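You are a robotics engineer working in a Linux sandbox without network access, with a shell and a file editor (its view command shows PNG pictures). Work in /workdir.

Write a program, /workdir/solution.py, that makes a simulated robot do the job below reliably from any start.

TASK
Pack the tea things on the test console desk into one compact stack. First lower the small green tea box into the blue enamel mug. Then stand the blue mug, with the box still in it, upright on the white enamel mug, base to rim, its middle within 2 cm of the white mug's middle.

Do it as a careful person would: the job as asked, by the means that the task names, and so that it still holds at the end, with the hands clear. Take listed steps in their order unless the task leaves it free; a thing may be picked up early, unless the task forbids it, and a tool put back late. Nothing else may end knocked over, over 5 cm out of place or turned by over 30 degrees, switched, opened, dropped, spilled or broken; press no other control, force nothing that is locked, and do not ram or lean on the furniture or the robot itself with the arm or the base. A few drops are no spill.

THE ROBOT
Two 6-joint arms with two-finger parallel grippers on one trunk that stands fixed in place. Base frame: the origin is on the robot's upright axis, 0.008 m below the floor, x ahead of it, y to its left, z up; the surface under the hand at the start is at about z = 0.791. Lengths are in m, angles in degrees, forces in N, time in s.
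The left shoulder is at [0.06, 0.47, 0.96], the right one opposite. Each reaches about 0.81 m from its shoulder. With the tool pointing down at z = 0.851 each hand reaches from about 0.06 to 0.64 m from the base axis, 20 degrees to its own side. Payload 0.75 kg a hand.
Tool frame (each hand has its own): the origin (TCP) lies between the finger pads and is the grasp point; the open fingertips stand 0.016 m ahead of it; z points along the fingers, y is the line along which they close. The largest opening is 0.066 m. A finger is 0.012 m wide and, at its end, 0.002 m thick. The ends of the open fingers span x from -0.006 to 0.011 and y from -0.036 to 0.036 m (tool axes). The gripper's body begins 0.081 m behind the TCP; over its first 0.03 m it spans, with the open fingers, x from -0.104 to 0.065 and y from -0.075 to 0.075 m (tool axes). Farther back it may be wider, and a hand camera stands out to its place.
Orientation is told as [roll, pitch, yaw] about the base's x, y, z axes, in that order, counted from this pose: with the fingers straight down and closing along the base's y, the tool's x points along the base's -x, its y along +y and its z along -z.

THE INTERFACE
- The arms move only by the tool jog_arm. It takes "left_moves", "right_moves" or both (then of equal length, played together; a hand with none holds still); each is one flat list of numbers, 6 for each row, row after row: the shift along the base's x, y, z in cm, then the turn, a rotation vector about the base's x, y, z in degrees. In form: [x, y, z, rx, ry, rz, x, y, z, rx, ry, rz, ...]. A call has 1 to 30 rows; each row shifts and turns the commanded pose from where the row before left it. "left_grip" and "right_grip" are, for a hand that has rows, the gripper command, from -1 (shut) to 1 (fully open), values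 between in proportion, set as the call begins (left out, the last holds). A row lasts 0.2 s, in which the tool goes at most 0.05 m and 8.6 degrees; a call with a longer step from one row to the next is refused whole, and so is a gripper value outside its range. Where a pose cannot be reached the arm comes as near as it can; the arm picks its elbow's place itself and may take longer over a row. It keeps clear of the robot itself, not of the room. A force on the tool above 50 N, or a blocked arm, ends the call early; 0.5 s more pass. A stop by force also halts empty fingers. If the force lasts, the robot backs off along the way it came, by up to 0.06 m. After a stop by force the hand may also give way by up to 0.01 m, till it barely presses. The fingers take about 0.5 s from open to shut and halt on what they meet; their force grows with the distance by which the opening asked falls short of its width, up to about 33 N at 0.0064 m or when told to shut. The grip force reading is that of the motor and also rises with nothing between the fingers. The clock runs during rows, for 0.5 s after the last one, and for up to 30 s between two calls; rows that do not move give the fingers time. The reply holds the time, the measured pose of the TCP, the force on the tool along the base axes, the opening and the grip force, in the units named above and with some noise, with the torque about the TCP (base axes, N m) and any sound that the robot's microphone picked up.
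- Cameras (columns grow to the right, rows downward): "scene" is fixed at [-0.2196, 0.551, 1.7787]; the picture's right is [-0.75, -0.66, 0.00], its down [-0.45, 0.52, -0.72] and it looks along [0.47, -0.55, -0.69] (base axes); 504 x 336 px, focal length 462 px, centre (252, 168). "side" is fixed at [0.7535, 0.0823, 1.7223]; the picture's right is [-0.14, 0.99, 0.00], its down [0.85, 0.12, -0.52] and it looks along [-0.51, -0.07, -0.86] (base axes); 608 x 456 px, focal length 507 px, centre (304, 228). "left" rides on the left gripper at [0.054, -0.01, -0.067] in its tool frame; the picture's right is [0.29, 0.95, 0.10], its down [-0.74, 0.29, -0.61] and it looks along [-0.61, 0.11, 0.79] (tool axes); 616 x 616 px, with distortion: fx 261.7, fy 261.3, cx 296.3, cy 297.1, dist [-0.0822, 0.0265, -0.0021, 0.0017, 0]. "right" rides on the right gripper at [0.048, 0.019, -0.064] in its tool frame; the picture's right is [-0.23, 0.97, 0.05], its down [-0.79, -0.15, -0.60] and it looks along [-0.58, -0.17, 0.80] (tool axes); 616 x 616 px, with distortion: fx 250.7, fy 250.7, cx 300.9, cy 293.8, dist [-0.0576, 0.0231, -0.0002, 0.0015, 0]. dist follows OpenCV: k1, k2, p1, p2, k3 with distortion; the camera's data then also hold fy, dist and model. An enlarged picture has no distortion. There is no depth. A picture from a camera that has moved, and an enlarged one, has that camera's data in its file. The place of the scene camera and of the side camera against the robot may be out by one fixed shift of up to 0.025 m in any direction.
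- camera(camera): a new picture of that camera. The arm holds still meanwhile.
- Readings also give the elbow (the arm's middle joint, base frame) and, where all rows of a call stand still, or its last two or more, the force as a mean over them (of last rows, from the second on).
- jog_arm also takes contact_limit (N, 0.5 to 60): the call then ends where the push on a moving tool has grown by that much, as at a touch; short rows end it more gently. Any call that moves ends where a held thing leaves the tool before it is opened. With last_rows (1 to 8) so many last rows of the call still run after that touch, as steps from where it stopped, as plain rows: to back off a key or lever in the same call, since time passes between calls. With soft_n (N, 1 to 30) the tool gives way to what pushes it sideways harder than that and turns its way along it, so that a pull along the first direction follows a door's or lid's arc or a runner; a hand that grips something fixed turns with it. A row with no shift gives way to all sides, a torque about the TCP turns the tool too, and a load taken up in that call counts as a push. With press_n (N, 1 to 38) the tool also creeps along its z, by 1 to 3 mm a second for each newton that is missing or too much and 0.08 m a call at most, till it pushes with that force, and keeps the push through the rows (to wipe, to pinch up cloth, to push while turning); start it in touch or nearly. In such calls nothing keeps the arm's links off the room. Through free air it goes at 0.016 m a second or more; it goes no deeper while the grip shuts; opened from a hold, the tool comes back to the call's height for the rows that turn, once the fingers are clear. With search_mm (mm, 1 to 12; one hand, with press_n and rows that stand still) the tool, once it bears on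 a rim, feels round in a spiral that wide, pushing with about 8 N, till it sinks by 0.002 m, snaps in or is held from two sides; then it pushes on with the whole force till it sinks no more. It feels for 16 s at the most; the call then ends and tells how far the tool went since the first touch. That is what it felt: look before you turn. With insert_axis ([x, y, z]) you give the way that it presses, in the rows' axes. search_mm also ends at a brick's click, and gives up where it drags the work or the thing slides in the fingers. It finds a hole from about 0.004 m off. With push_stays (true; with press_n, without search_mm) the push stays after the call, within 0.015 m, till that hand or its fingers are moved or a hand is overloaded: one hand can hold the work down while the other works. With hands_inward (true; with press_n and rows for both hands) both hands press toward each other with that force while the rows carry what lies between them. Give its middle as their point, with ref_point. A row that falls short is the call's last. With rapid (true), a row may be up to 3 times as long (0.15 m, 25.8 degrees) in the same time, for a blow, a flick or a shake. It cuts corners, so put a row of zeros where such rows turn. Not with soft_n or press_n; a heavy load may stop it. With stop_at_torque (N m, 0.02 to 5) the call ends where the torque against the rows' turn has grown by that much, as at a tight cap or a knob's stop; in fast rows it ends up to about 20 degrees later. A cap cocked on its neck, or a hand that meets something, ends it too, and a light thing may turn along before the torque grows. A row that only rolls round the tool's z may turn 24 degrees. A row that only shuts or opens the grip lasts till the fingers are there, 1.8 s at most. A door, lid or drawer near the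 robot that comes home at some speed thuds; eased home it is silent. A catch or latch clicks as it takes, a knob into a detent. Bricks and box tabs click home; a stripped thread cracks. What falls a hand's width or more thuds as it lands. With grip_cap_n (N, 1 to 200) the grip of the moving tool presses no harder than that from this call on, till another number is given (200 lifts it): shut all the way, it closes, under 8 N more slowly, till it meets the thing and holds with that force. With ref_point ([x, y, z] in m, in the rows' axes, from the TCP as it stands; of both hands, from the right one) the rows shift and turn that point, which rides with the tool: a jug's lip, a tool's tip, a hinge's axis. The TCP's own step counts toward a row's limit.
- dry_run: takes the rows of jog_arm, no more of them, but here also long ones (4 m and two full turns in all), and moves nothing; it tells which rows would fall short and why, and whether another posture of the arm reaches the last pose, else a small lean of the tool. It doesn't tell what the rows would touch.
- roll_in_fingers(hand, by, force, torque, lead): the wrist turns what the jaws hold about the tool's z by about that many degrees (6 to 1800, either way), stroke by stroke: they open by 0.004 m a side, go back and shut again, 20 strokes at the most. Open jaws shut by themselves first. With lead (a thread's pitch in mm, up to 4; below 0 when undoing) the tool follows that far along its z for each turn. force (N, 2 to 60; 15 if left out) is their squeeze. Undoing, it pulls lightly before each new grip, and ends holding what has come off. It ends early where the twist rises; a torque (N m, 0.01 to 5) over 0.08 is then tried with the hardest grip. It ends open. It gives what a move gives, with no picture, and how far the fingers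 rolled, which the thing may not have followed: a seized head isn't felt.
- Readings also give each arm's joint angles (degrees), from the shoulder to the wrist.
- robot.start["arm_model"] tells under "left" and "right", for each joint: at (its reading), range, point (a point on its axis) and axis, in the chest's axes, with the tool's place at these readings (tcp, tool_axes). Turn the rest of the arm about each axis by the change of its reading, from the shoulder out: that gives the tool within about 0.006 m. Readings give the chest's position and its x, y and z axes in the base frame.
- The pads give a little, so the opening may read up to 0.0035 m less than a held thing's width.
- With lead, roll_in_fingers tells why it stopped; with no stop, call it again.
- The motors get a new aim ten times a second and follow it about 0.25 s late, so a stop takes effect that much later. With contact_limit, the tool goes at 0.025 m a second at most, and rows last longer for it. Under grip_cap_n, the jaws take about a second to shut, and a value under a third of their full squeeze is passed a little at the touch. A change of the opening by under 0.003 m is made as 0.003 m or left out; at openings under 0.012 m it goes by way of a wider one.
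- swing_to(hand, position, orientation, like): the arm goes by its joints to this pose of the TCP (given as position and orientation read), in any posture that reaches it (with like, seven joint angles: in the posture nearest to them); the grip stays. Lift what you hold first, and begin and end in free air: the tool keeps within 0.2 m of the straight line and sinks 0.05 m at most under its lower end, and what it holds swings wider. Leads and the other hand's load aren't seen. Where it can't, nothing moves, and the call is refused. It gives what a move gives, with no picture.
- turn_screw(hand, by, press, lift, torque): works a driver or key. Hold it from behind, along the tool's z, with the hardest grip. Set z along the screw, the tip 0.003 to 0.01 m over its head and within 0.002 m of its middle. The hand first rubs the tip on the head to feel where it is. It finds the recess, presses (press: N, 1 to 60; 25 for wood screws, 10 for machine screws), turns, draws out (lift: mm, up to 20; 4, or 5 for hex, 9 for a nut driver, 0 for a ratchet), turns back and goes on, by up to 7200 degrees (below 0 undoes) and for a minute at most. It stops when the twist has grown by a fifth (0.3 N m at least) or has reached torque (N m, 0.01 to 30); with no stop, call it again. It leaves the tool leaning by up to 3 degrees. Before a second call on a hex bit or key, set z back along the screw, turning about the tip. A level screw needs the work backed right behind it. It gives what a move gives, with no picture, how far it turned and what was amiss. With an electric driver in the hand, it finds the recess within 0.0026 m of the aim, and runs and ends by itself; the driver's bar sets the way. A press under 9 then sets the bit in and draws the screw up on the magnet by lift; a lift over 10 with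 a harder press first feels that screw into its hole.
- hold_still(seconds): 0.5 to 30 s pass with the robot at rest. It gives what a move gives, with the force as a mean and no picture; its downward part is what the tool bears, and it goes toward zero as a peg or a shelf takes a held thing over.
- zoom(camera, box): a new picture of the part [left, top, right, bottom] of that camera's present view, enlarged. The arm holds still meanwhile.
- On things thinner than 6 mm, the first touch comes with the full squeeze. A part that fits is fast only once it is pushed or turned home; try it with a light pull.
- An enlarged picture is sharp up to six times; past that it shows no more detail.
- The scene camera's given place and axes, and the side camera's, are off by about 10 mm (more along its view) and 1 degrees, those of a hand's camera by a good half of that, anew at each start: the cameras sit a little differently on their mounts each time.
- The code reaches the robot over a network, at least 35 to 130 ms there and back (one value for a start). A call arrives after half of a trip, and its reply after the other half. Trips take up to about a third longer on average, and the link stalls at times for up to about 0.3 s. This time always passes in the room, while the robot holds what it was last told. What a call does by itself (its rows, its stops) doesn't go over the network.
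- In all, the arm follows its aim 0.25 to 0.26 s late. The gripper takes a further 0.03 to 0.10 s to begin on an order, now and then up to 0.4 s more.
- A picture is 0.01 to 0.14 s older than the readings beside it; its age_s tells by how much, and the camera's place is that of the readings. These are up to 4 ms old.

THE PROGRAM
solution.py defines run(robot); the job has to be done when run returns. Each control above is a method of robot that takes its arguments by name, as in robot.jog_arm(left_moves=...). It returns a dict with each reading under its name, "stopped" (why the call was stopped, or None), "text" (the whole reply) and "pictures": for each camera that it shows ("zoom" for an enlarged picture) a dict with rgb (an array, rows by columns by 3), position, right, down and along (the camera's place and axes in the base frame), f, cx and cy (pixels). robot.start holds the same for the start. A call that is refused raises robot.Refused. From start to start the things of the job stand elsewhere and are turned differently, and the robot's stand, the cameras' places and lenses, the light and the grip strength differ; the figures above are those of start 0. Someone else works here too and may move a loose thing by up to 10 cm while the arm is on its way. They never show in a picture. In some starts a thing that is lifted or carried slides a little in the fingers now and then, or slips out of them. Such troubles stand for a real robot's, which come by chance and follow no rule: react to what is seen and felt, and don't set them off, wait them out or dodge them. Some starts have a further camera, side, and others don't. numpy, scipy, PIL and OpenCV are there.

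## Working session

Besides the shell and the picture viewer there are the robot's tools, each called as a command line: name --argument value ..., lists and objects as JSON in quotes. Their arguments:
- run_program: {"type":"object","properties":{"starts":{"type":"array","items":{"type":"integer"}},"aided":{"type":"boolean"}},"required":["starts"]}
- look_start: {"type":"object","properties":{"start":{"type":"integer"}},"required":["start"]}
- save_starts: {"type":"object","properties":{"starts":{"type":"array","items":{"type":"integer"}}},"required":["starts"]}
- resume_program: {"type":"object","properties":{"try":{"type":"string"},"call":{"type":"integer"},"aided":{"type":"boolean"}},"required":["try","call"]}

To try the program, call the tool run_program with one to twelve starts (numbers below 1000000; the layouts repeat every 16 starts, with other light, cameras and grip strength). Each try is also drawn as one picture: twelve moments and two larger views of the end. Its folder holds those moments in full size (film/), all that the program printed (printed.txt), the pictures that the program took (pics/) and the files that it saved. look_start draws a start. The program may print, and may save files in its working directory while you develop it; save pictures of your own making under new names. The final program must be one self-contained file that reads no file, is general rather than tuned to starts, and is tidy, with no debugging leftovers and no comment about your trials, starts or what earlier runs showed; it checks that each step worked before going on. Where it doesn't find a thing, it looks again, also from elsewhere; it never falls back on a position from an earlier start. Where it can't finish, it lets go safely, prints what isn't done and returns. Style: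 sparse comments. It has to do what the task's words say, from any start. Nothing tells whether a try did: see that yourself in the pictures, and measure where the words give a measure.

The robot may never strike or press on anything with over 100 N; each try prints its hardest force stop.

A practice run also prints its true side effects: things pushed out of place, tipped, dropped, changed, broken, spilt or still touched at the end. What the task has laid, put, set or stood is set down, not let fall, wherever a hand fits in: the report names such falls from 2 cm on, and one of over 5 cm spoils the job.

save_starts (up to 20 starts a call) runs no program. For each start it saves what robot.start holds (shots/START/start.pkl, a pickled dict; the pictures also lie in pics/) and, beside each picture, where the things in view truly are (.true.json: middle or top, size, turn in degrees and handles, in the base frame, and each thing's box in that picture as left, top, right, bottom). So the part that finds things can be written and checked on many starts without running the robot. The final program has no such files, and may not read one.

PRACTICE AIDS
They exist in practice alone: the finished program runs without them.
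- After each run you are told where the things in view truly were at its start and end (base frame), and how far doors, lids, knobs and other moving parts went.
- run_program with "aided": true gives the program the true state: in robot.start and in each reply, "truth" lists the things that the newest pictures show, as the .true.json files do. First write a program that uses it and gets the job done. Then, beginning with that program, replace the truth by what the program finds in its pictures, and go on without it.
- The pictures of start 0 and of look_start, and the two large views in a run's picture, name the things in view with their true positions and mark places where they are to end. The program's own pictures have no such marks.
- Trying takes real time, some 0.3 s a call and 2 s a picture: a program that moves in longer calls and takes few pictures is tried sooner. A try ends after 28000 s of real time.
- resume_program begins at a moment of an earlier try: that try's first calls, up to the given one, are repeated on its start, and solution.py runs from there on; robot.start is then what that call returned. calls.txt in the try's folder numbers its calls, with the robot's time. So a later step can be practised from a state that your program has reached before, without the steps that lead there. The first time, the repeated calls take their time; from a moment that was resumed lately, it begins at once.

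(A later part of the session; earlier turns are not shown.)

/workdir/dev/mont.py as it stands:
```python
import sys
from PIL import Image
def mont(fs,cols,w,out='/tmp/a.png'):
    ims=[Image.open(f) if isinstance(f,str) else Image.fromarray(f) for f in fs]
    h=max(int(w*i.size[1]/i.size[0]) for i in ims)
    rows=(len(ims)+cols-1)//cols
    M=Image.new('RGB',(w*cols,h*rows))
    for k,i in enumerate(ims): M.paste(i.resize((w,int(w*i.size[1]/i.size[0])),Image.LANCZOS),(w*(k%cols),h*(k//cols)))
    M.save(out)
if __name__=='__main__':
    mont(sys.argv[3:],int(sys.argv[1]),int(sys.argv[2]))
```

View /tmp/a.png

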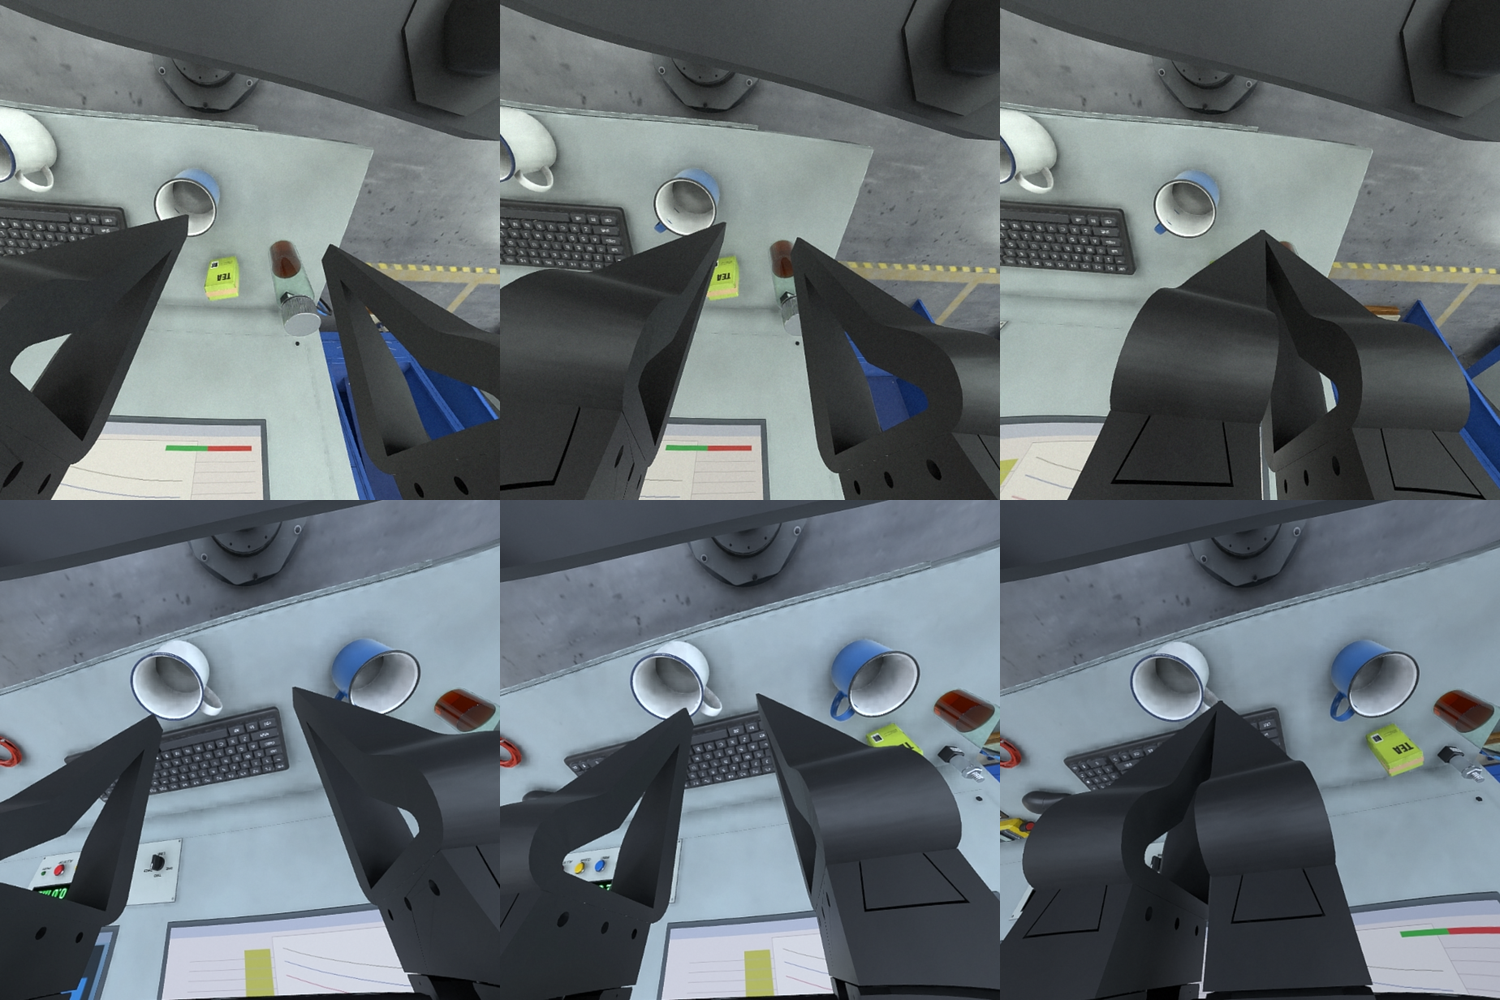

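save_starts --starts '[20,21,22,23,24,25,26,27,28,29,30,31,32,33,34,35,36,37,38,39]'

```text
shots/20: start.pkl, pics/000_scene.true.json, pics/000_right.true.json, pics/000_left.true.json, pics/000_side.true.json
shots/21: start.pkl, pics/000_scene.true.json, pics/000_right.true.json, pics/000_left.true.json, pics/000_side.true.json
shots/22: start.pkl, pics/000_scene.true.json, pics/000_right.true.json, pics/000_left.true.json, pics/000_side.true.json
shots/23: start.pkl, pics/000_scene.true.json, pics/000_right.true.json, pics/000_left.true.json, pics/000_side.true.json
shots/24: start.pkl, pics/000_scene.true.json, pics/000_right.true.json, pics/000_left.true.json, pics/000_side.true.json
shots/25: start.pkl, pics/000_scene.true.json, pics/000_right.true.json, pics/000_left.true.json, pics/000_side.true.json
shots/26: start.pkl, pics/000_scene.true.json, pics/000_right.true.json, pics/000_left.true.json, pics/000_side.true.json
shots/27: start.pkl, pics/000_scene.true.json, pics/000_right.true.json, pics/000_left.true.json, pics/000_side.true.json
shots/28: start.pkl, pics/000_scene.true.json, pics/000_right.true.json, pics/000_left.true.json, pics/000_side.true.json
shots/29: start.pkl, pics/000_scene.true.json, pics/000_right.true.json, pics/000_left.true.json, pics/000_side.true.json
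shots/30: start.pkl, pics/000_scene.true.json, pics/000_right.true.json, pics/000_left.true.json, pics/000_side.true.json
shots/31: start.pkl, pics/000_scene.true.json, pics/000_right.true.json, pics/000_left.true.json, pics/000_side.true.json
shots/32: start.pkl, pics/000_scene.true.json, pics/000_right.true.json, pics/000_left.true.json, pics/000_side.true.json
shots/33: start.pkl, pics/000_scene.true.json, pics/000_right.true.json, pics/000_left.true.json, pics/000_side.true.json
shots/34: start.pkl, pics/000_scene.true.json, pics/000_right.true.json, pics/000_left.true.json, pics/000_side.true.json
shots/35: start.pkl, pics/000_scene.true.json, pics/000_right.true.json, pics/000_left.true.json, pics/000_side.true.json
shots/36: start.pkl, pics/000_scene.true.json, pics/000_right.true.json, pics/000_left.true.json, pics/000_side.true.json
shots/37: start.pkl, pics/000_scene.true.json, pics/000_right.true.json, pics/000_left.true.json, pics/000_side.true.json
shots/38: start.pkl, pics/000_scene.true.json, pics/000_right.true.json, pics/000_left.true.json, pics/000_side.true.json
shots/39: start.pkl, pics/000_scene.true.json, pics/000_right.true.json, pics/000_left.true.json, pics/000_side.true.json
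```

```bash
cd /workdir; python3 - <<'E'
import pickle
print([s for s in range(40) if 'side' not in pickle.load(open(f'shots/{s}/start.pkl','rb'))['pictures']])
E
cat > dev/kin0.py <<'E'
import numpy as np, pickle, time
from scipy.spatial.transform import Rotation as Rot
DOWN=np.diag([-1.,1,-1])
def rv(v): return Rot.from_rotvec(v).as_matrix()
def Rz(a): c,s=np.cos(a),np.sin(a); return np.array([[c,-s,0],[s,c,0],[0,0,1]])
def Ry(a): c,s=np.cos(a),np.sin(a); return np.array([[c,0,s],[0,1,0],[-s,0,c]])
def Rx(a): c,s=np.cos(a),np.sin(a); return np.array([[1,0,0],[0,c,-s],[0,s,c]])
SH={'left':np.array([.06,.47,.96]),'right':np.array([.06,-.47,.96])}
SG={'left':-1,'right':1}
def fk(h,q):
    A=Rz(q[0])@Ry(q[1]); B=A@Ry(q[2]); R=B@Rz(q[3])@Ry(q[4])@Rz(q[5])
    return SH[h]+A@[.06,0,.3]+B@[0,0,.3]+R@[0,0,.1997],R
def joints(r,h):
    q=np.radians(np.delete(r[h+'_joint angles'],2)); q[[0,3,5]]*=SG[h]; return q
def ik(h,p,R):
    w=p-R[:,2]*.1997-SH[h]; q0=np.arctan2(w[1],w[0]); d=np.linalg.norm(w); a=np.hypot(.06,.3); b=.3
    if d>a+b-.002: return None
    up=np.arctan2(np.hypot(w[0],w[1]),w[2])-np.arccos((a*a+d*d-b*b)/(2*a*d))
    fo=up+np.pi-np.arccos((a*a+b*b-d*d)/(2*a*b))
    q1=up-np.arctan2(.06,.3)
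    W=(Rz(q0)@Ry(fo)).T@R
    return np.array([q0,q1,fo-q1,np.arctan2(W[1,2],W[0,2]),np.arccos(np.clip(W[2,2],-1,1)),np.arctan2(W[2,1],-W[2,0])])
def pose(r,h): return np.array(r[h+'_position']),Rot.from_euler('xyz',r[h+'_orientation'],degrees=True).as_matrix()@DOWN
class Bot:
    def __init__(s,robot): s.robot=robot; s.r=robot.start; s.log=[('start',{},robot.start)]
    def call(s,name,**k):
        try: r=getattr(s.robot,name)(**k)
        except s.robot.Refused as e:
            print('REFUSED',name,e); return None
        s.log.append((name,k,r))
        if 'left_position' in r: s.r=r
        if r.get('stopped'): print('STOPPED',r['stopped'])
        return r
    def rows(s,h,path,**k):
        p,R=pose(s.r,h); rows=[]
        for p2,R2 in path:
            rows.append(np.r_[(p2-p)*100,Rot.from_matrix(R2@R.T).as_rotvec(degrees=True)]); p,R=p2,R2
        rows+= [np.zeros(6)]*k.pop('rest',1)
        for i in range(0,len(rows),30):
            r=s.call('jog_arm',**{h+'_moves':[float(x) for x in np.ravel(rows[i:i+30])]},**k)
            if r is None or r['stopped']: break
        return r
    def goj(s,h,p,R,**k):
        q0=ik(h,*pose(s.r,h)); q1=ik(h,p,R)
        if q0 is None: q0=joints(s.r,h)
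        n=int(np.ceil(np.degrees(np.abs(q1-q0)@[1,1,1,.6,.6,.6])/4))+1
        return s.rows(h,[fk(h,q0+(q1-q0)*t) for t in np.arange(1,n+1)/n],**k)
    def gol(s,h,p,R,step=.02,**k):
        p0,R0=pose(s.r,h); w=Rot.from_matrix(R@R0.T).as_rotvec()
        n=int(max(np.linalg.norm(p-p0)/step,np.degrees(np.linalg.norm(w))/5))+1
        return s.rows(h,[(p0+(p-p0)*t,rv(w*t)@R0) for t in np.arange(1,n+1)/n],**k)
    def grip(s,h,w,**k):
        return s.call('jog_arm',**{h+'_moves':[0]*18,h+'_grip':float(np.clip(w/.033-1,-1,1))},**k)
    def show(s,h,t=''):
        r=s.r; print(t,r['time'],r[h+'_position'],r[h+'_orientation'],'F',r[h+'_contact_force'],'w',r[h+'_gripper_width'],r[h+'_grip_force'])
    def zoom(s,cam,c,rad):
        p=s.robot.start['pictures'][cam]; H,W=p['rgb'].shape[:2]
        d=np.array(c)-p['position']; z=d@p['along']
        u=p['cx']+p['f']*(d@p['right'])/z; v=p['cy']+p['f']*(d@p['down'])/z; h=p['f']*rad/z
        return s.call('zoom',camera=cam,box=[int(max(u-h,0)),int(max(v-h,0)),int(min(u+h,W)),int(min(v+h,H))])
    def save(s): pickle.dump(s.log,open('log.pkl','wb'))
E
cat dev/kin0.py - > solution.py <<'E'
def run(robot):
    b=Bot(robot); T=robot.start['truth']; rng=np.random.default_rng(1)
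    mugs=sorted([t for t in T if 'mug' in t['name']],key=lambda t:-t['centre'][1])
    z=mugs[0]['foot_top_z'][0]; mid=(np.array(mugs[0]['centre'])+mugs[1]['centre'])/2
    park={h:fk(h,np.radians([SG[h]*10,-20,100,0,100,0])) for h in SH}
    for h in SH:
        b.goj(h,*park[h]); b.show(h,'park')
    b.call('camera',camera='scene'); b.call('camera',camera='side')
    for h in SH:
        n=0
        while n<16:
            p=np.array([rng.uniform(.24,.40),mid[1]+rng.uniform(-.2,.2),z+rng.uniform(.13,.28)])
            if p[1]>.1: p[2]=max(p[2],z+.22)
            if p[0]<.3: p[2]=max(p[2],.92)
            d=p-SH[h]; az=np.arctan2(d[1],d[0])
            R=Rz(az)@Ry(-np.radians(rng.uniform(-5,40)))@Rx(np.radians(rng.uniform(-20,20)))@Rz(-az+np.radians(rng.uniform(-50,50)))@DOWN
            q=ik(h,p,R)
            if q is None or abs(q[4])>2.0 or abs(q[3])>1.3 or q[2]<.5: continue
            c=p+R@[.05,0,-.065]; al=R@[-.3,0,.95]
            if any((np.array(m['centre'])-c)@al/np.linalg.norm(np.array(m['centre'])-c)<.76 for m in mugs): continue
            n+=1
            b.goj(h,p,R,rest=2); pp,RR=pose(b.r,h)
            print(h,np.degrees(q).round(),'err',((pp-p)*1000).round(1),Rot.from_matrix(RR@R.T).as_rotvec(degrees=True).round(1),'fk',((fk(h,joints(b.r,h))[0]-pp)*1000).round(1),b.r[h+'_contact_force'])
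            b.call('camera',camera=h)
            if n%4==0:
                b.zoom('scene',pp-RR[:,2]*.04,.1); b.zoom('side',pp-RR[:,2]*.04,.1)
        p,R=pose(b.r,h); b.goj(h,np.array([.28,-SG[h]*.2,1.1]),DOWN)
        b.goj(h,*park[h])
    b.save()
E
```

```text
[]
```

run_program --starts '[0,3,9,14]' --aided true

```text
start 0: the program ran to its end; ended at 262 s after 103 calls; force stops 0; side effects: none; picture: runs/004_start0/film.png
truly, at the start (base frame, m): small tea box middle [0.571, 0.063, 0.836], turned -115.0 degrees; enamel mug middle [0.288, 0.108, 0.834], turned -41.0 degrees; enamel mug middle [0.394, -0.104, 0.834], turned -123.0 degrees; lid middle [0.529, 0.295, 0.97], turned -69.0 degrees; tied black test lead middle [0.409, -0.621, 0.8], turned -20.0 degrees; glass tea flask middle [0.529, 0.295, 0.886], turned -69.0 degrees; computer mouse middle [0.534, -0.598, 0.81], turned -28.0 degrees; tied red test lead middle [0.409, -0.471, 0.8], turned 63.0 degrees; clipboard middle [0.453, -0.869, 0.801], turned -6.0 degrees; tachometer power button middle [0.626, -0.779, 0.837], slid to -0.0 (shut 0.0, open 0.004); tachometer middle [0.624, -0.746, 0.808], turned 4.0 degrees
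truly, at the end (base frame, m): small tea box middle [0.571, 0.063, 0.836], turned -115.0 degrees; enamel mug middle [0.31, 0.014, 0.834], turned -42.0 degrees; enamel mug middle [0.394, -0.104, 0.834], turned -123.0 degrees; lid middle [0.529, 0.295, 0.97], turned -69.0 degrees; tied red test lead middle [0.409, -0.471, 0.8], turned 63.0 degrees; glass tea flask middle [0.529, 0.295, 0.886], turned -69.0 degrees; tied black test lead middle [0.409, -0.621, 0.8], turned -20.0 degrees; computer mouse middle [0.534, -0.598, 0.81], turned -28.0 degrees; test console print button middle [0.681, -0.42, 0.908], slid to -0.0 (shut 0.0, open 0.004); test console log button middle [0.677, -0.357, 0.908], slid to -0.0 (shut 0.0, open 0.004); test console clear button middle [0.686, -0.483, 0.908], slid to -0.0 (shut 0.0, open 0.004)
truly, parts that move: tachometer power button slides from 0 (shut) to 4 (open) mm: -0 at the start, -0 to -0 on the way, -0 at the end; test console log button slides from 0 (shut) to 4 (open) mm: -0 at the start, -0 to -0 on the way, -0 at the end; test console line selector turns from 0 (shut) to 120 (open) degrees: 60 at the start, 60 to 60 on the way, 60 at the end; test console print button slides from 0 (shut) to 4 (open) mm: -0 at the start, -0 to -0 on the way, -0 at the end; test console clear button slides from 0 (shut) to 4 (open) mm: -0 at the start, -0 to -0 on the way, -0 at the end
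0.1 -0.3 -0.4] [-12.0, 16.2, -7.1]
left [-56.  -9. 106.   7.  72. -46.] err [ 2.1 -3.  -4.7] [0.6 1.4 0.5] fk [ 0.2 -0.2  0.2] [11.1, -12.8, 4.9]
left [-54.   5.  94.  -6.  66. -49.] err [-2.9  2.5  5. ] [-0.5 -0.9 -0.1] fk [-0.1 -0.3 -0.3] [-5.9, 6.4, -0.5]
left [-55.  22.  71.  12.  81. -32.] err [ 1.4  0.8 -0.7] [-0.2  0.6  0. ] fk [ 0.5 -0.2  0. ] [-11.3, 17.5, -7.8]
left [-57. -20. 125.   2.  45. -69.] err [ 1.5 -2.8 -2.6] [ 1.2 -0.1  0.2] fk [ 0.1  0.1 -0. ] [8.9, -11.3, 2.6]
left [-49.  18.  92. -23.  63.   4.] err [-3.   3.5  4.2] [-0.7  1.1  0.5] fk [ 0.2  0.1 -0.2] [-12.6, 12.3, -3.2]
left [-51.  38.  56.  -1.  86. -11.] err [ 0.8  0.1 -2.7] [-0.3  0.6 -0.5] fk [ 0.2 -0.1  0.2] [-18.0, 21.7, -5.8]
right [67. 25. 67. -4. 70. 60.] err [-3.1 -3.2 -0.2] [-0.7 -1.  -0. ] fk [ 0.2  0.3 -0.4] [-6.9, -19.6, -6.2]
right [ 50.   2. 112.  16.  30.  28.] err [-1.4  3.7 -9.9] [-0.9  1.5  0.2] fk [-0.1  0.4  0.5] [10.3, 12.6, -0.3]
right [ 69.  40.  33.  -9. 100.  35.] err [ 1.  -1.3  9.8] [ 1.5 -0.5  0.5] fk [ 0.4  0.3 -0.5] [-8.3, -26.1, -11.9]
right [ 61.   2. 102.  -1.  57.  57.] err [-1.3  1.4 -9.4] [-1.7  0.4  0.1] fk [-0.1  0.4  0. ] [7.7, 15.7, 2.0]
right [ 66.  16.  88.  -0.  53. 112.] err [-0.2 -3.7  8.5] [-0.6 -1.8 -1. ] fk [-0.1  0.3 -0.4] [-5.8, -15.5, -3.6]
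right [ 33.  -4. 105.  28.  54.   0.] err [ 3.1  4.5 -6.7] [-0.8  2.4  0.5] fk [0.6 0.5 0.5] [12.2, 8.7, 0.1]
right [68. 12. 91. -7. 53. 54.] err [-2.9 -6.7  7.4] [-0.  -1.3  0.4] fk [0.1 0.5 0. ] [-4.8, -14.6, -2.0]
right [ 70.  13.  87. -18.  69.  30.] err [0.9 2.6 1.9] [0.6 0.7 0.2] fk [-0.  0. -0.] [-5.9, -16.0, -5.3]
right [ 70.  17.  87. -14.  56. 118.] err [ 0.2 -1.3 -0.7] [-1.4 -0.2 -0.5] fk [-0.2  0.3 -0. ] [-4.2, -11.3, 0.4]
right [ 57.  24.  56.   5.  98. 104.] err [-0.7  3.3  0.4] [ 0.2 -0.3 -0.2] fk [ 0.3  0.6 -0.1] [-12.1, -18.2, -11.0]
right [ 52.  -7. 102.  21.  62.  87.] err [ 2.3  2.5 -7.6] [-1.1  1.  -0.1] fk [ 0.1  0.2 -0.6] [9.7, 12.5, 4.3]
right [ 61.  18.  84. -12.  52.  66.] err [-3.6 -4.8  5.9] [0.8 1.1 1.1] fk [0.6 0.4 0.4] [-8.1, -15.1, -2.9]
right [66. 24. 68. -9. 86. 75.] err [1.2 0.9 1.4] [ 0.4 -0.6  0.7] fk [0.6 0.  0.4] [-7.3, -20.3, -6.8]
right [64. 13. 99.  5. 49. 98.] err [ -1.9   1.1 -14.1] [-2.1  0.6 -0.2] fk [0.6 0.4 0.2] [7.6, 18.1, -0.5]
right [ 65.  -4. 115.  -9.  51.  32.] err [1.5 2.5 7.6] [0.  3.  0.4] fk [0.1 0.4 0.1] [7.6, 13.4, -0.6]
right [ 67.   3. 112. -12.  38. 117.] err [-1.7 -6.7  5.7] [-2.  -0.9 -0.8] fk [-0.1  0.3 -0.4] [-5.2, -12.8, 0.1]

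start 3: the program ran to its end; ended at 290 s after 108 calls; force stops 0; side effects: none; picture: runs/004_start3/film.png
truly, at the start (base frame, m): small tea box middle [0.494, 0.059, 0.74], turned 142.0 degrees; enamel mug middle [0.326, 0.02, 0.737], turned -46.0 degrees; enamel mug middle [0.295, -0.13, 0.737], turned -155.0 degrees; lid middle [0.521, 0.25, 0.876], turned -142.0 degrees; glass tea flask middle [0.521, 0.25, 0.794], turned -142.0 degrees; keyboard middle [0.49, -0.238, 0.711], turned -91.0 degrees; test console line selector middle [0.609, -0.343, 0.814], turned to 60.0 degrees (shut 0.0, open 120.0); tied red test lead middle [0.366, -0.462, 0.707], turned -18.0 degrees
truly, at the end (base frame, m): small tea box middle [0.494, 0.059, 0.74], turned 142.0 degrees; enamel mug middle [0.406, 0.059, 0.737], turned -48.0 degrees; enamel mug middle [0.295, -0.13, 0.737], turned -155.0 degrees; lid middle [0.521, 0.25, 0.876], turned -142.0 degrees; tied red test lead middle [0.366, -0.462, 0.707], turned -18.0 degrees; glass tea flask middle [0.521, 0.25, 0.794], turned -142.0 degrees; test console log button middle [0.607, -0.437, 0.804], slid to -0.0 (shut 0.0, open 0.004); test console print button middle [0.606, -0.493, 0.804], slid to -0.0 (shut 0.0, open 0.004); test console line selector middle [0.609, -0.343, 0.814], turned to 60.0 degrees (shut 0.0, open 120.0)
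truly, parts that move: test console line selector turns from 0 (shut) to 120 (open) degrees: 60 at the start, 60 to 60 on the way, 60 at the end; test console log button slides from 0 (shut) to 4 (open) mm: -0 at the start, -0 to -0 on the way, -0 at the end; test console clear button slides from 0 (shut) to 4 (open) mm: -0 at the start, -0 to -0 on the way, -0 at the end; test console print button slides from 0 (shut) to 4 (open) mm: -0 at the start, -0 to -0 on the way, -0 at the end
9.1, 1.2]
left [-58.  18. 109.   3.  24. -26.] err [  0.4  -1.8 -10.3] [ 1.4  0.5 -0.4] fk [ 0.  -0.7  0.3] [8.9, -12.2, -6.8]
left [-56.  32.  74.  -5.  66. -98.] err [-1.7 -1.7 12.4] [ 1.8 -2.1  0. ] fk [ 0.5 -0.4  0.2] [-13.0, 18.1, -4.2]
left [-60.   3. 110.   8.  56. -53.] err [ 2.9 -1.2 -6.1] [1.1 1.8 0.5] fk [ 0.3 -0.2 -0.1] [8.5, -15.4, -0.5]
left [-72.  44.  70.  26.  54. -67.] err [-0.6  5.8  5.2] [-0.7 -0.2 -0.5] fk [-0.1 -0.8 -0.3] [-5.0, 19.3, 3.1]
left [-58.  19.  93.  -7.  53. -52.] err [ -1.   -6.4 -12. ] [0.8 0.2 0.3] fk [ 0.2 -0.5 -0.2] [8.8, -15.7, -3.9]
left [-61.  -3. 128.   4.  26. -76.] err [1.6 0.7 8.9] [ 0.2 -0.8  0.1] fk [-0.  -0.5  0.2] [8.4, -13.4, -1.2]
right [ 67.  -7. 128. -25.  44.  40.] err [-4.7 -2.7  7.1] [ 1.  -1.1 -0.1] fk [ 0.   0.2 -0. ] [1.1, 0.2, 7.2]
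right [ 69.  11. 108. -19.  36. 121.] err [-2.2 -3.8 -5.9] [-1.2  0.2  0.6] fk [-0.   0.8  0.1] [-4.6, -12.8, 0.2]
right [ 58.  -8. 129.  -4.  39.  15.] err [ 0.6  5.5 -4.8] [-0.6  2.  -0.1] fk [ 0.1  0.3 -0.4] [7.0, 13.6, -3.6]
right [ 67.   4. 117. -18.  40. 104.] err [ 0.  -5.3  4.8] [-1.1 -1.1 -0.7] fk [0.3 0.3 0.2] [-3.7, -12.3, -1.6]
right [ 45. -12. 131.   9.  38.  85.] err [-0.5  4.8 -4.7] [-0.9  0.5 -0.3] fk [0.2 0.4 0.2] [9.2, 11.5, -0.5]
right [ 65.   4. 121. -26.  23. 137.] err [-0.5 -5.6  4.2] [ 0.3 -0.6 -0.3] fk [ 0.3  0.3 -0.2] [-4.0, -12.3, 0.5]
right [ 64.   1. 125. -13.  21. 117.] err [ 0.8  4.5 -6. ] [-0.2  0.3  0.6] fk [0.2 0.3 0.2] [4.1, 12.6, -2.2]
right [55. 52. 48. -1. 80. 96.] err [-2.1 -1.2  4.4] [ 0.7 -0.3 -0.4] fk [ 0.4 -0.  -0.3] [-16.5, -23.3, -1.1]
right [64. 19. 94. -4. 50. 59.] err [  3.   -0.8 -14.1] [-1.4  1.4 -0.2] fk [ 0.3  0.4 -0. ] [9.2, 17.1, -2.0]
right [52. 37. 54. -5. 91. 46.] err [-2.2  2.8 15.1] [ 1.8 -0.5  0.7] fk [ 0.1  0.3 -0.7] [-15.9, -19.0, -6.4]
right [ 44.   5. 129.  43.  12.  -5.] err [-0.1 -0.  -7.7] [-0.7  1.1 -0. ] fk [ 0.   0.5 -0.2] [10.6, 10.9, -4.7]
right [ 67.  25.  76. -10.  72.  37.] err [ 2.5 -2.1  8. ] [ 1.2 -0.4  0.4] fk [-0.2  0.4 -0.4] [-4.7, -14.0, -2.7]
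right [ 56.  -1. 121.  -2.  41.  53.] err [-1.6  2.6 -5.9] [-1.5  0.4 -0.1] fk [-0.   0.7  0.3] [7.3, 13.0, -1.8]
right [ 63.  11. 107.  -0.  39. 109.] err [ 1.1 -4.9  6.2] [-0.7 -1.4 -1. ] fk [0.6 0.1 0. ] [-5.0, -13.3, -2.3]
right [ 26.  -5. 124.  38.  39. -21.] err [-0.2  5.1 -6.2] [-0.3  2.2  0.8] fk [ 0.2  0.2 -0.2] [14.3, 7.0, -1.7]
right [ 65.   8. 111.  -9.  38.  55.] err [-0.6 -5.7  6.5] [-0.3 -1.2  0.2] fk [0.3 0.4 0.1] [-2.9, -12.8, -0.5]

start 9: the program ran to its end; ended at 267 s after 107 calls; force stops 0; side effects: none; picture: runs/004_start9/film.png
truly, at the start (base frame, m): small tea box middle [0.566, -0.065, 0.818], turned 141.0 degrees; enamel mug middle [0.423, 0.028, 0.816], turned -60.0 degrees; enamel mug middle [0.361, -0.155, 0.816], turned 101.0 degrees; lid middle [0.561, 0.155, 0.963], turned -151.0 degrees; glass tea flask middle [0.561, 0.155, 0.874], turned -151.0 degrees; keyboard middle [0.516, -0.375, 0.788], turned -94.0 degrees
truly, at the end (base frame, m): small tea box middle [0.566, -0.065, 0.818], turned 141.0 degrees; enamel mug middle [0.423, 0.028, 0.816], turned -60.0 degrees; enamel mug middle [0.361, -0.155, 0.816], turned 101.0 degrees; keyboard middle [0.516, -0.375, 0.788], turned -94.0 degrees; lid middle [0.561, 0.155, 0.963], turned -151.0 degrees; test console line selector middle [0.642, -0.5, 0.901], turned to 60.0 degrees (shut 0.0, open 120.0); tied red test lead middle [0.279, -0.686, 0.783], turned -115.0 degrees
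truly, parts that move: test console line selector turns from 0 (shut) to 120 (open) degrees: 60 at the start, 60 to 60 on the way, 60 at the end; test console log button slides from 0 (shut) to 4 (open) mm: -0 at the start, -0 to -0 on the way, -0 at the end
2 -0.1] fk [ 0.3 -0.2 -0.8] [-14.3, 20.8, -8.3]
left [-61.   1.  98.   7.  70. -51.] err [ 3.1 -1.8 -7.8] [1.  1.7 0.3] fk [ 0.2 -0.5 -0.2] [10.8, -15.4, 4.1]
left [-73.  40.  62.  23.  65. -62.] err [-0.8  6.4  5.7] [-0.5 -0.5 -0.5] fk [ 0.4 -0.1 -0. ] [-6.0, 21.0, 0.5]
left [-59.  20.  91.  -7.  54. -52.] err [ -2.2  -4.2 -13.7] [1.3 0.5 0.4] fk [ 0.1 -0.3  0. ] [9.8, -18.8, -1.7]
left [-59.  34.  53.  12.  86. -35.] err [-0.3 -1.3 14.5] [-2.   0.5 -0.6] fk [0.2 0.1 0.2] [-4.9, 5.9, 0.1]
left [-62.  -8. 118.   2.  41. -75.] err [ 3.3  0.2 -6.1] [1.7 0.1 0.5] fk [0.4 0.  0.3] [7.9, -14.3, 2.3]
left [ -65.   27.   88.   23.   37. -125.] err [-1.6  4.5  6.4] [-0.1 -1.1  0.5] fk [ 0.3 -0.1  0.1] [-5.9, 16.4, -0.1]
right [64. 13. 88. -4. 61. 58.] err [-5.3 -5.2 -1.4] [-1.  -0.5 -0.3] fk [0.  0.2 0.2] [-4.7, -13.5, -1.5]
right [ 51.  37.  40.  -5. 105.  44.] err [0.1 4.1 0.4] [0.4 0.1 0.3] fk [ 0.2 -0.1 -0.1] [-14.7, -18.0, -6.9]
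right [ 44.  -6. 124.  20.  26.  18.] err [ 0.9 -0.  -5.4] [-0.6  0.8 -0.1] fk [ 0.1  0.6 -0.5] [10.5, 9.8, 0.1]
right [67. 22. 67. -9. 85. 35.] err [ 0.7 -1.7  5.8] [ 1.3 -0.3  0.4] fk [-0.1  0.5 -0.5] [-7.5, -17.5, -7.5]
right [ 49. -11. 115. -24.  47.  52.] err [ 0.4  2.9 -6.2] [-1.5  0.8  0.2] fk [-0.3  0.5  0.1] [8.0, 10.6, 3.0]
right [ 56.  -7. 116.  -1.  53.  52.] err [ 0.7 -2.  11.8] [ 1.3 -1.5 -1.1] fk [ 0.3  0.2 -0.1] [-0.4, -1.4, 2.7]
right [ 63.   6. 105.  -0.  46. 109.] err [-2.1 -4.9 -5.3] [-0.7  0.6  0. ] fk [0.4 0.4 0.2] [-5.3, -11.6, -2.6]
right [ 24. -11. 115.  30.  51. -11.] err [ 2.1  5.3 -6.4] [-0.1  2.1  0.6] fk [0.5 0.1 0.3] [5.1, 4.1, -2.8]
right [ 64.   3. 107.  -8.  47.  52.] err [-1.7 -3.5  6.8] [ 0.1 -1.   0.1] fk [ 0.2  0.3 -0.2] [-2.8, -7.2, 0.6]
right [ 67.   3. 103. -19.  63.  29.] err [-0.5  1.1  0.3] [0.3 0.5 0. ] fk [0.4 0.4 0.3] [-4.6, -12.6, -4.6]
right [ 67.   7. 104. -16.  49. 118.] err [ 0.2 -0.3 -0.2] [-1.5 -0.2  0. ] fk [-0.   0.8 -0. ] [-2.3, -2.0, 2.3]
right [44. 26. 77. 20. 72. -8.] err [-0.8  1.1 -1.9] [-0.4  1.3 -0.3] fk [-0.3  0.2  0. ] [-13.3, -12.4, -3.2]
right [52. 10. 87. -8. 79. 49.] err [ 4.   3.4 -9.7] [-1.2  0.7  0.7] fk [ 0.3  1.  -0.1] [9.7, 11.3, 0.1]
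right [53. 11. 78.  5. 89. 99.] err [ 1.3 -1.4 -1.1] [-2.4 -0.7 -0.3] fk [-0.3  0.5 -0.5] [-0.4, -1.7, -7.7]
right [ 45. -17. 115.  23.  60.  79.] err [-2.4  0.9  8.4] [ 0.8  0.4 -0.3] fk [0.5 0.5 0.2] [9.1, 8.6, 5.0]
right [ 57.  10. 100. -14.  44.  65.] err [-2.3 -5.7  3.1] [0.7 0.4 0.6] fk [ 0.1  0.3 -0.4] [-7.3, -11.3, -0.1]

start 14: the program ran to its end; ended at 266 s after 105 calls; force stops 0; side effects: none; picture: runs/004_start14/film.png
truly, at the start (base frame, m): small tea box middle [0.534, 0.107, 0.846], turned -109.0 degrees; enamel mug middle [0.334, 0.049, 0.843], turned -44.0 degrees; enamel mug middle [0.321, -0.116, 0.843], turned -174.0 degrees; tied red test lead middle [0.357, -0.329, 0.809], turned -120.0 degrees; keyboard middle [0.55, -0.186, 0.815], turned -89.0 degrees; test console line selector middle [0.655, -0.193, 0.93], turned to 60.0 degrees (shut 0.0, open 120.0)
truly, at the end (base frame, m): small tea box middle [0.534, 0.107, 0.846], turned -109.0 degrees; enamel mug middle [0.334, 0.049, 0.843], turned -44.0 degrees; enamel mug middle [0.321, -0.116, 0.843], turned -174.0 degrees; lid middle [0.544, 0.36, 0.987], turned -134.0 degrees; tied red test lead middle [0.357, -0.329, 0.809], turned -120.0 degrees; glass tea flask middle [0.544, 0.36, 0.9], turned -134.0 degrees; tied black test lead middle [0.394, -0.569, 0.809], turned -16.0 degrees; computer mouse middle [0.528, -0.494, 0.82], turned -122.0 degrees; test console clear button middle [0.659, -0.427, 0.919], slid to -0.0 (shut 0.0, open 0.004); test console print button middle [0.658, -0.363, 0.919], slid to -0.0 (shut 0.0, open 0.004); test console all stop button middle [0.661, -0.496, 0.919], slid to -0.0 (shut 0.0, open 0.004); test console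 log button middle [0.657, -0.299, 0.919], slid to -0.0 (shut 0.0, open 0.004)
truly, parts that move: test console line selector turns from 0 (shut) to 120 (open) degrees: 60 at the start, 60 to 60 on the way, 60 at the end; test console print button slides from 0 (shut) to 4 (open) mm: -0 at the start, -0 to -0 on the way, -0 at the end; test console log button slides from 0 (shut) to 4 (open) mm: -0 at the start, -0 to -0 on the way, -0 at the end; test console clear button slides from 0 (shut) to 4 (open) mm: -0 at the start, -0 to -0 on the way, -0 at the end; test console all stop button slides from 0 (shut) to 4 (open) mm: -0 at the start, -0 to -0 on the way, -0 at the end
.1] fk [ 0.3 -0.5  0.2] [10.2, -13.3, 1.1]
left [-55.  25.  66.  -5.  81. -98.] err [-2.9  0.4 11.1] [ 1.7 -1.8 -0.3] fk [ 0.2 -0.9  0.1] [-11.4, 17.7, -7.8]
left [-59.  -4.  99.   7.  75. -49.] err [ 3.4 -3.5 -5.8] [0.7 1.4 0.5] fk [ 0.1 -0.3  0.1] [8.3, -12.8, 5.0]
left [-72.  33.  70.  23.  65. -61.] err [-2.   5.9  5.6] [-0.6 -0.4 -0.8] fk [ 0.3 -0.5  0.4] [-4.8, 13.1, 1.4]
left [-57.  15.  97.  -7.  54. -50.] err [ -1.7  -2.9 -13.6] [1.6 0.7 0.1] fk [ 0.2 -0.2 -0.1] [9.9, -16.1, -1.6]
left [-60. -15. 119.   2.  46. -72.] err [ 2.6 -2.1  8.2] [-0.3 -0.7  0.3] fk [ 0.3 -0.6  0.2] [8.0, -11.9, 3.5]
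left [-52.  23.  82. -23.  68.  -1.] err [-2.7  3.6  6.2] [-1.   1.1  0.3] fk [ 0.1 -0.1 -1. ] [-11.8, 13.1, -2.5]
right [ 66.  -0. 109. -16.  38. 126.] err [-3.4 -4.1  3. ] [-1.3 -0.1 -0.5] fk [0.5 0.3 0.4] [1.5, 2.3, 7.5]
right [ 65.  -2. 114.  -8.  33. 113.] err [-2.2  2.9 -8.5] [-0.8  0.5  0.1] fk [0.3 0.3 0.2] [3.9, 11.1, 2.1]
right [65. 18. 76. -4. 68. 59.] err [-0.3 -2.3  2.7] [0.4 1.1 0.4] fk [ 0.3  0.2 -0.3] [-9.8, -17.1, -7.7]
right [ 47.  -4. 116.  16.  31.  25.] err [ 0.5  3.2 -6.3] [-0.4  1.   0.2] fk [ 0.2  0.4 -0.3] [9.6, 12.1, 1.1]
right [68. 29. 50. -9. 94. 35.] err [ 0.9 -0.9  5.3] [1.1 0.  0.8] fk [ 0.5 -0.1  0. ] [-8.5, -23.4, -12.0]
right [ 58.  -4. 107.  -1.  58.  55.] err [ 0.3  1.1 -5.4] [-1.5  0.1 -0.2] fk [-0.   0.7 -0.2] [7.7, 13.5, 2.8]
right [ 64.  10.  95.  -0.  53. 111.] err [-1.4 -6.6  5.5] [-0.5 -1.3 -1.3] fk [ 0.   0.4 -0.4] [-4.6, -11.4, -2.0]
right [ 29.  -9. 108.  27.  56.  -3.] err [ 5.3  7.4 -5.3] [-0.4  1.8  0.7] fk [ 0.3  0.4 -0.2] [12.0, 8.0, 2.3]
right [66.  6. 98. -7. 53. 53.] err [-4.9 -6.7  4.4] [-0.2 -0.7  0.3] fk [0.1 0.8 0.4] [-4.5, -12.3, -2.5]
right [ 68.   7.  93. -18.  69.  29.] err [-0.8  3.1  1.4] [0.5 0.4 0.2] fk [-0.1  0.2 -0.1] [-3.8, -12.0, -4.7]
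right [ 69.  10.  94. -15.  55. 117.] err [ 0.8 -0.1  2.9] [-1.3 -0.5 -0.1] fk [-0.   0.3 -0.2] [-2.9, -7.2, 2.6]
right [47. 30. 65. 19. 80. -3.] err [ 0.4  0.1 -4.1] [-1.   1.4 -0.4] fk [ 0.   0.1 -0.4] [-15.8, -17.5, -5.8]
right [54. 14. 76. -7. 86. 51.] err [ 3.4  6.6 -9.6] [-1.2  0.1  0.6] fk [0.1 0.4 0.1] [12.4, 15.5, 4.1]
right [ 55.  17.  65.   5.  96. 102.] err [-0.9 -3.   6.2] [-1.3 -1.3 -0.5] fk [-0.1  0.4 -0.2] [-4.0, -7.7, -6.2]
right [ 49. -13. 106.  21.  64.  84.] err [1.1 1.  1.1] [-0.   0.5  0. ] fk [-0.1  0.6 -0.2] [8.5, 10.9, 7.2]
right [ 59.  12.  91. -12.  51.  65.] err [-4.3 -7.2  3.1] [0.4 1.  0.6] fk [-0.1  0.6 -0.3] [-7.4, -13.9, -3.2]
```

```bash
cd /workdir; python3 - <<'E'
import pickle,numpy as np
for s in (0,3):
    L=pickle.load(open(f'runs/004_start{s}/log.pkl','rb'))
    last=None;pos=None
    for i,(n,k,r) in enumerate(L):
        if 'left_position' in r: prev=pos;pos=(r['time'],r['left_position'],r['right_position'])
        m=sorted([t['centre'] for t in r['truth'] if 'mug' in t['name']],key=lambda c:-c[1])
        if len(m)==2 and m!=last: print(s,i,n,m,prev,pos); last=m
E
P=runs/004_start9/pics; ls $P/*.png | wc -l; python3 dev/mont.py 4 400 $(ls $P/*left.png | sed -n '2,5p') $(ls $P/*right.png | sed -n '2,5p') $(ls $P/*zoom.png | sed -n '1,4p')
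```

```text
0 0 start [[0.288, 0.108, 0.834], [0.394, -0.104, 0.834]] None (0.0, [0.3607, 0.2108, 1.0616], [0.3667, -0.6672, 1.0474])
0 47 jog_arm [[0.31, 0.014, 0.834], [0.394, -0.104, 0.834]] (113.1, [0.3057, 0.0796, 0.9487], [0.3099, -0.4268, 1.1145]) (119.3, [0.3891, 0.051, 0.9358], [0.3099, -0.4268, 1.1145])
3 0 start [[0.326, 0.02, 0.737], [0.295, -0.13, 0.737]] None (0.0, [0.3242, 0.1423, 1.0152], [0.3233, -0.1447, 1.0268])
3 35 jog_arm [[0.406, 0.059, 0.737], [0.295, -0.13, 0.737]] (88.7, [0.35, -0.0501, 0.8525], [0.3107, -0.4248, 1.1165]) (95.6, [0.3211, 0.0571, 0.8637], [0.3107, -0.4248, 1.1165])
54
```

View /tmp/a.png

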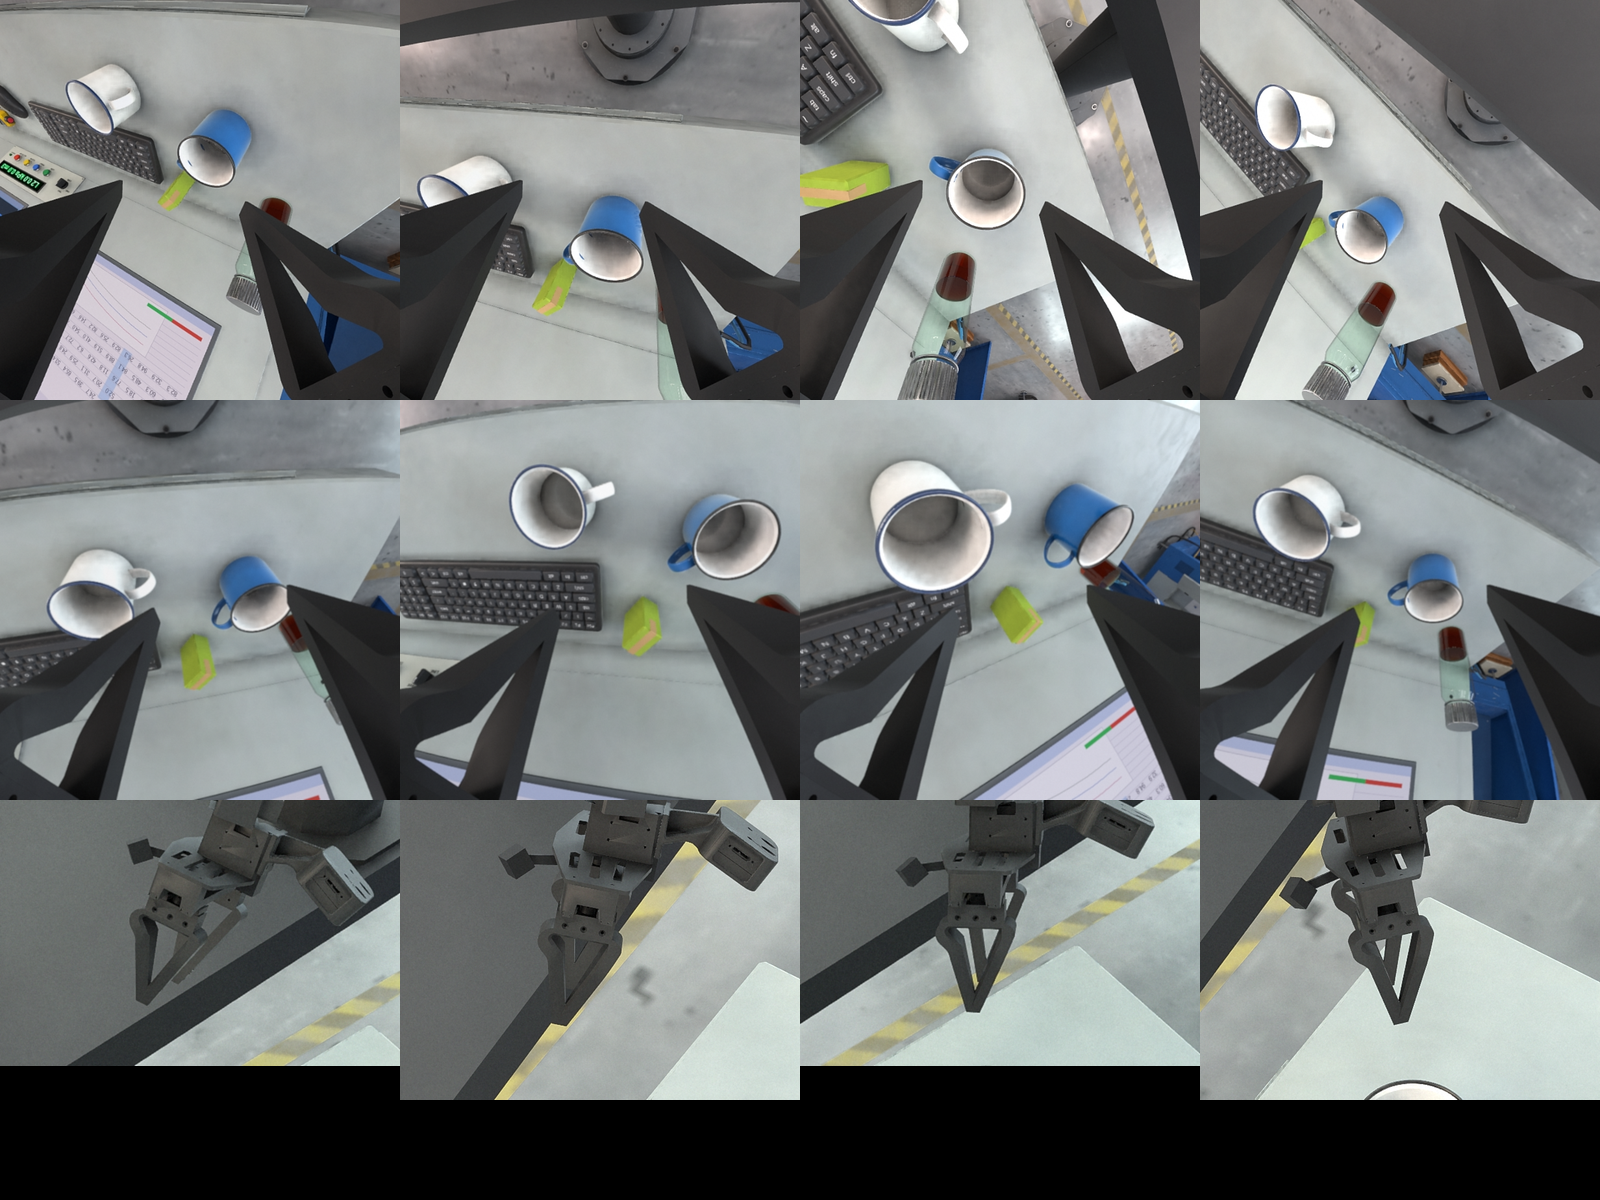

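```bash
cd /workdir; cat > dev/shape.py <<'E'
import pickle,numpy as np,cv2,sys
sys.path.insert(0,'dev')
from kin0 import *
from mont import mont
from scipy.optimize import minimize
from scipy.ndimage import map_coordinates
L=pickle.load(open('runs/002_start4/log.pkl','rb'))
Z=[r['pictures']['zoom'] for n,k,r in L if n=='zoom']
def proj(p,X):
    d=X-p['position']; z=d@p['along']; return np.stack([p['cx']+p['f']*(d@p['right'])/z-.5,p['cy']+p['f']*(d@p['down'])/z-.5],-1)
a=np.linspace(0,2*np.pi,200); C=np.stack([np.cos(a),np.sin(a),0*a],1)
ims=[]
for p,c,yaw in ((Z[4],[.343,-.143],44),(Z[3],[.383,.12],-42)):
    e=np.array([np.cos(np.radians(yaw)),np.sin(np.radians(yaw)),0])
    c=np.r_[c,.876]-.0175*e
    g=p['rgb'].astype(float)[...,:2].mean(2)
    def cost(x,s=2):
        G=cv2.GaussianBlur(g,(0,0),s); cc=c+x[0]*p['right']+x[1]*p['down']
        S=lambda r: map_coordinates(G,proj(p,cc+r*C)[:,::-1].T,order=1,mode='nearest').mean()
        return S(x[2])-.5*S(x[2]-.004)-.5*S(x[2]+.004)
    x=min(([i,j,.044] for i in np.arange(-.03,.03,.002) for j in np.arange(-.03,.03,.002)),key=cost)
    x=minimize(cost,x,method='Nelder-Mead',options=dict(xatol=1e-5)).x; print(x)
    cc=c+x[0]*p['right']+x[1]*p['down']
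    K=3; im=cv2.resize(p['rgb'],None,fx=K,fy=K,interpolation=cv2.INTER_CUBIC)
    def draw(X,col):
        for u in (proj(p,X)+.5)*K-.5: cv2.circle(im,(int(round(u[0])),int(round(u[1]))),1,col,-1)
    draw(cc+x[2]*C,(255,0,0))
    for r,z in ((.0425,-.012),(.0425,-.045),(.0425,-.070),(.036,-.084)): draw(cc+r*C[::2]+[0,0,z],(255,255,0))
    for r in (.05,.06,.07,.08):
        draw(np.array([cc+r*e+[0,0,-z] for z in np.arange(0,.081,.01)]),(255,0,255))
    u=((proj(p,cc+[0,0,-.035]))*K).astype(int)
    ims.append(im[max(u[1]-520,0):u[1]+520,max(u[0]-680,0):u[0]+460])
mont(ims,2,900)
E
python3 dev/shape.py
```

```text
[-3.14999342e-03  4.60870636e-17  4.64702981e-02]
[-0.00480794 -0.00219661  0.04684705]
```

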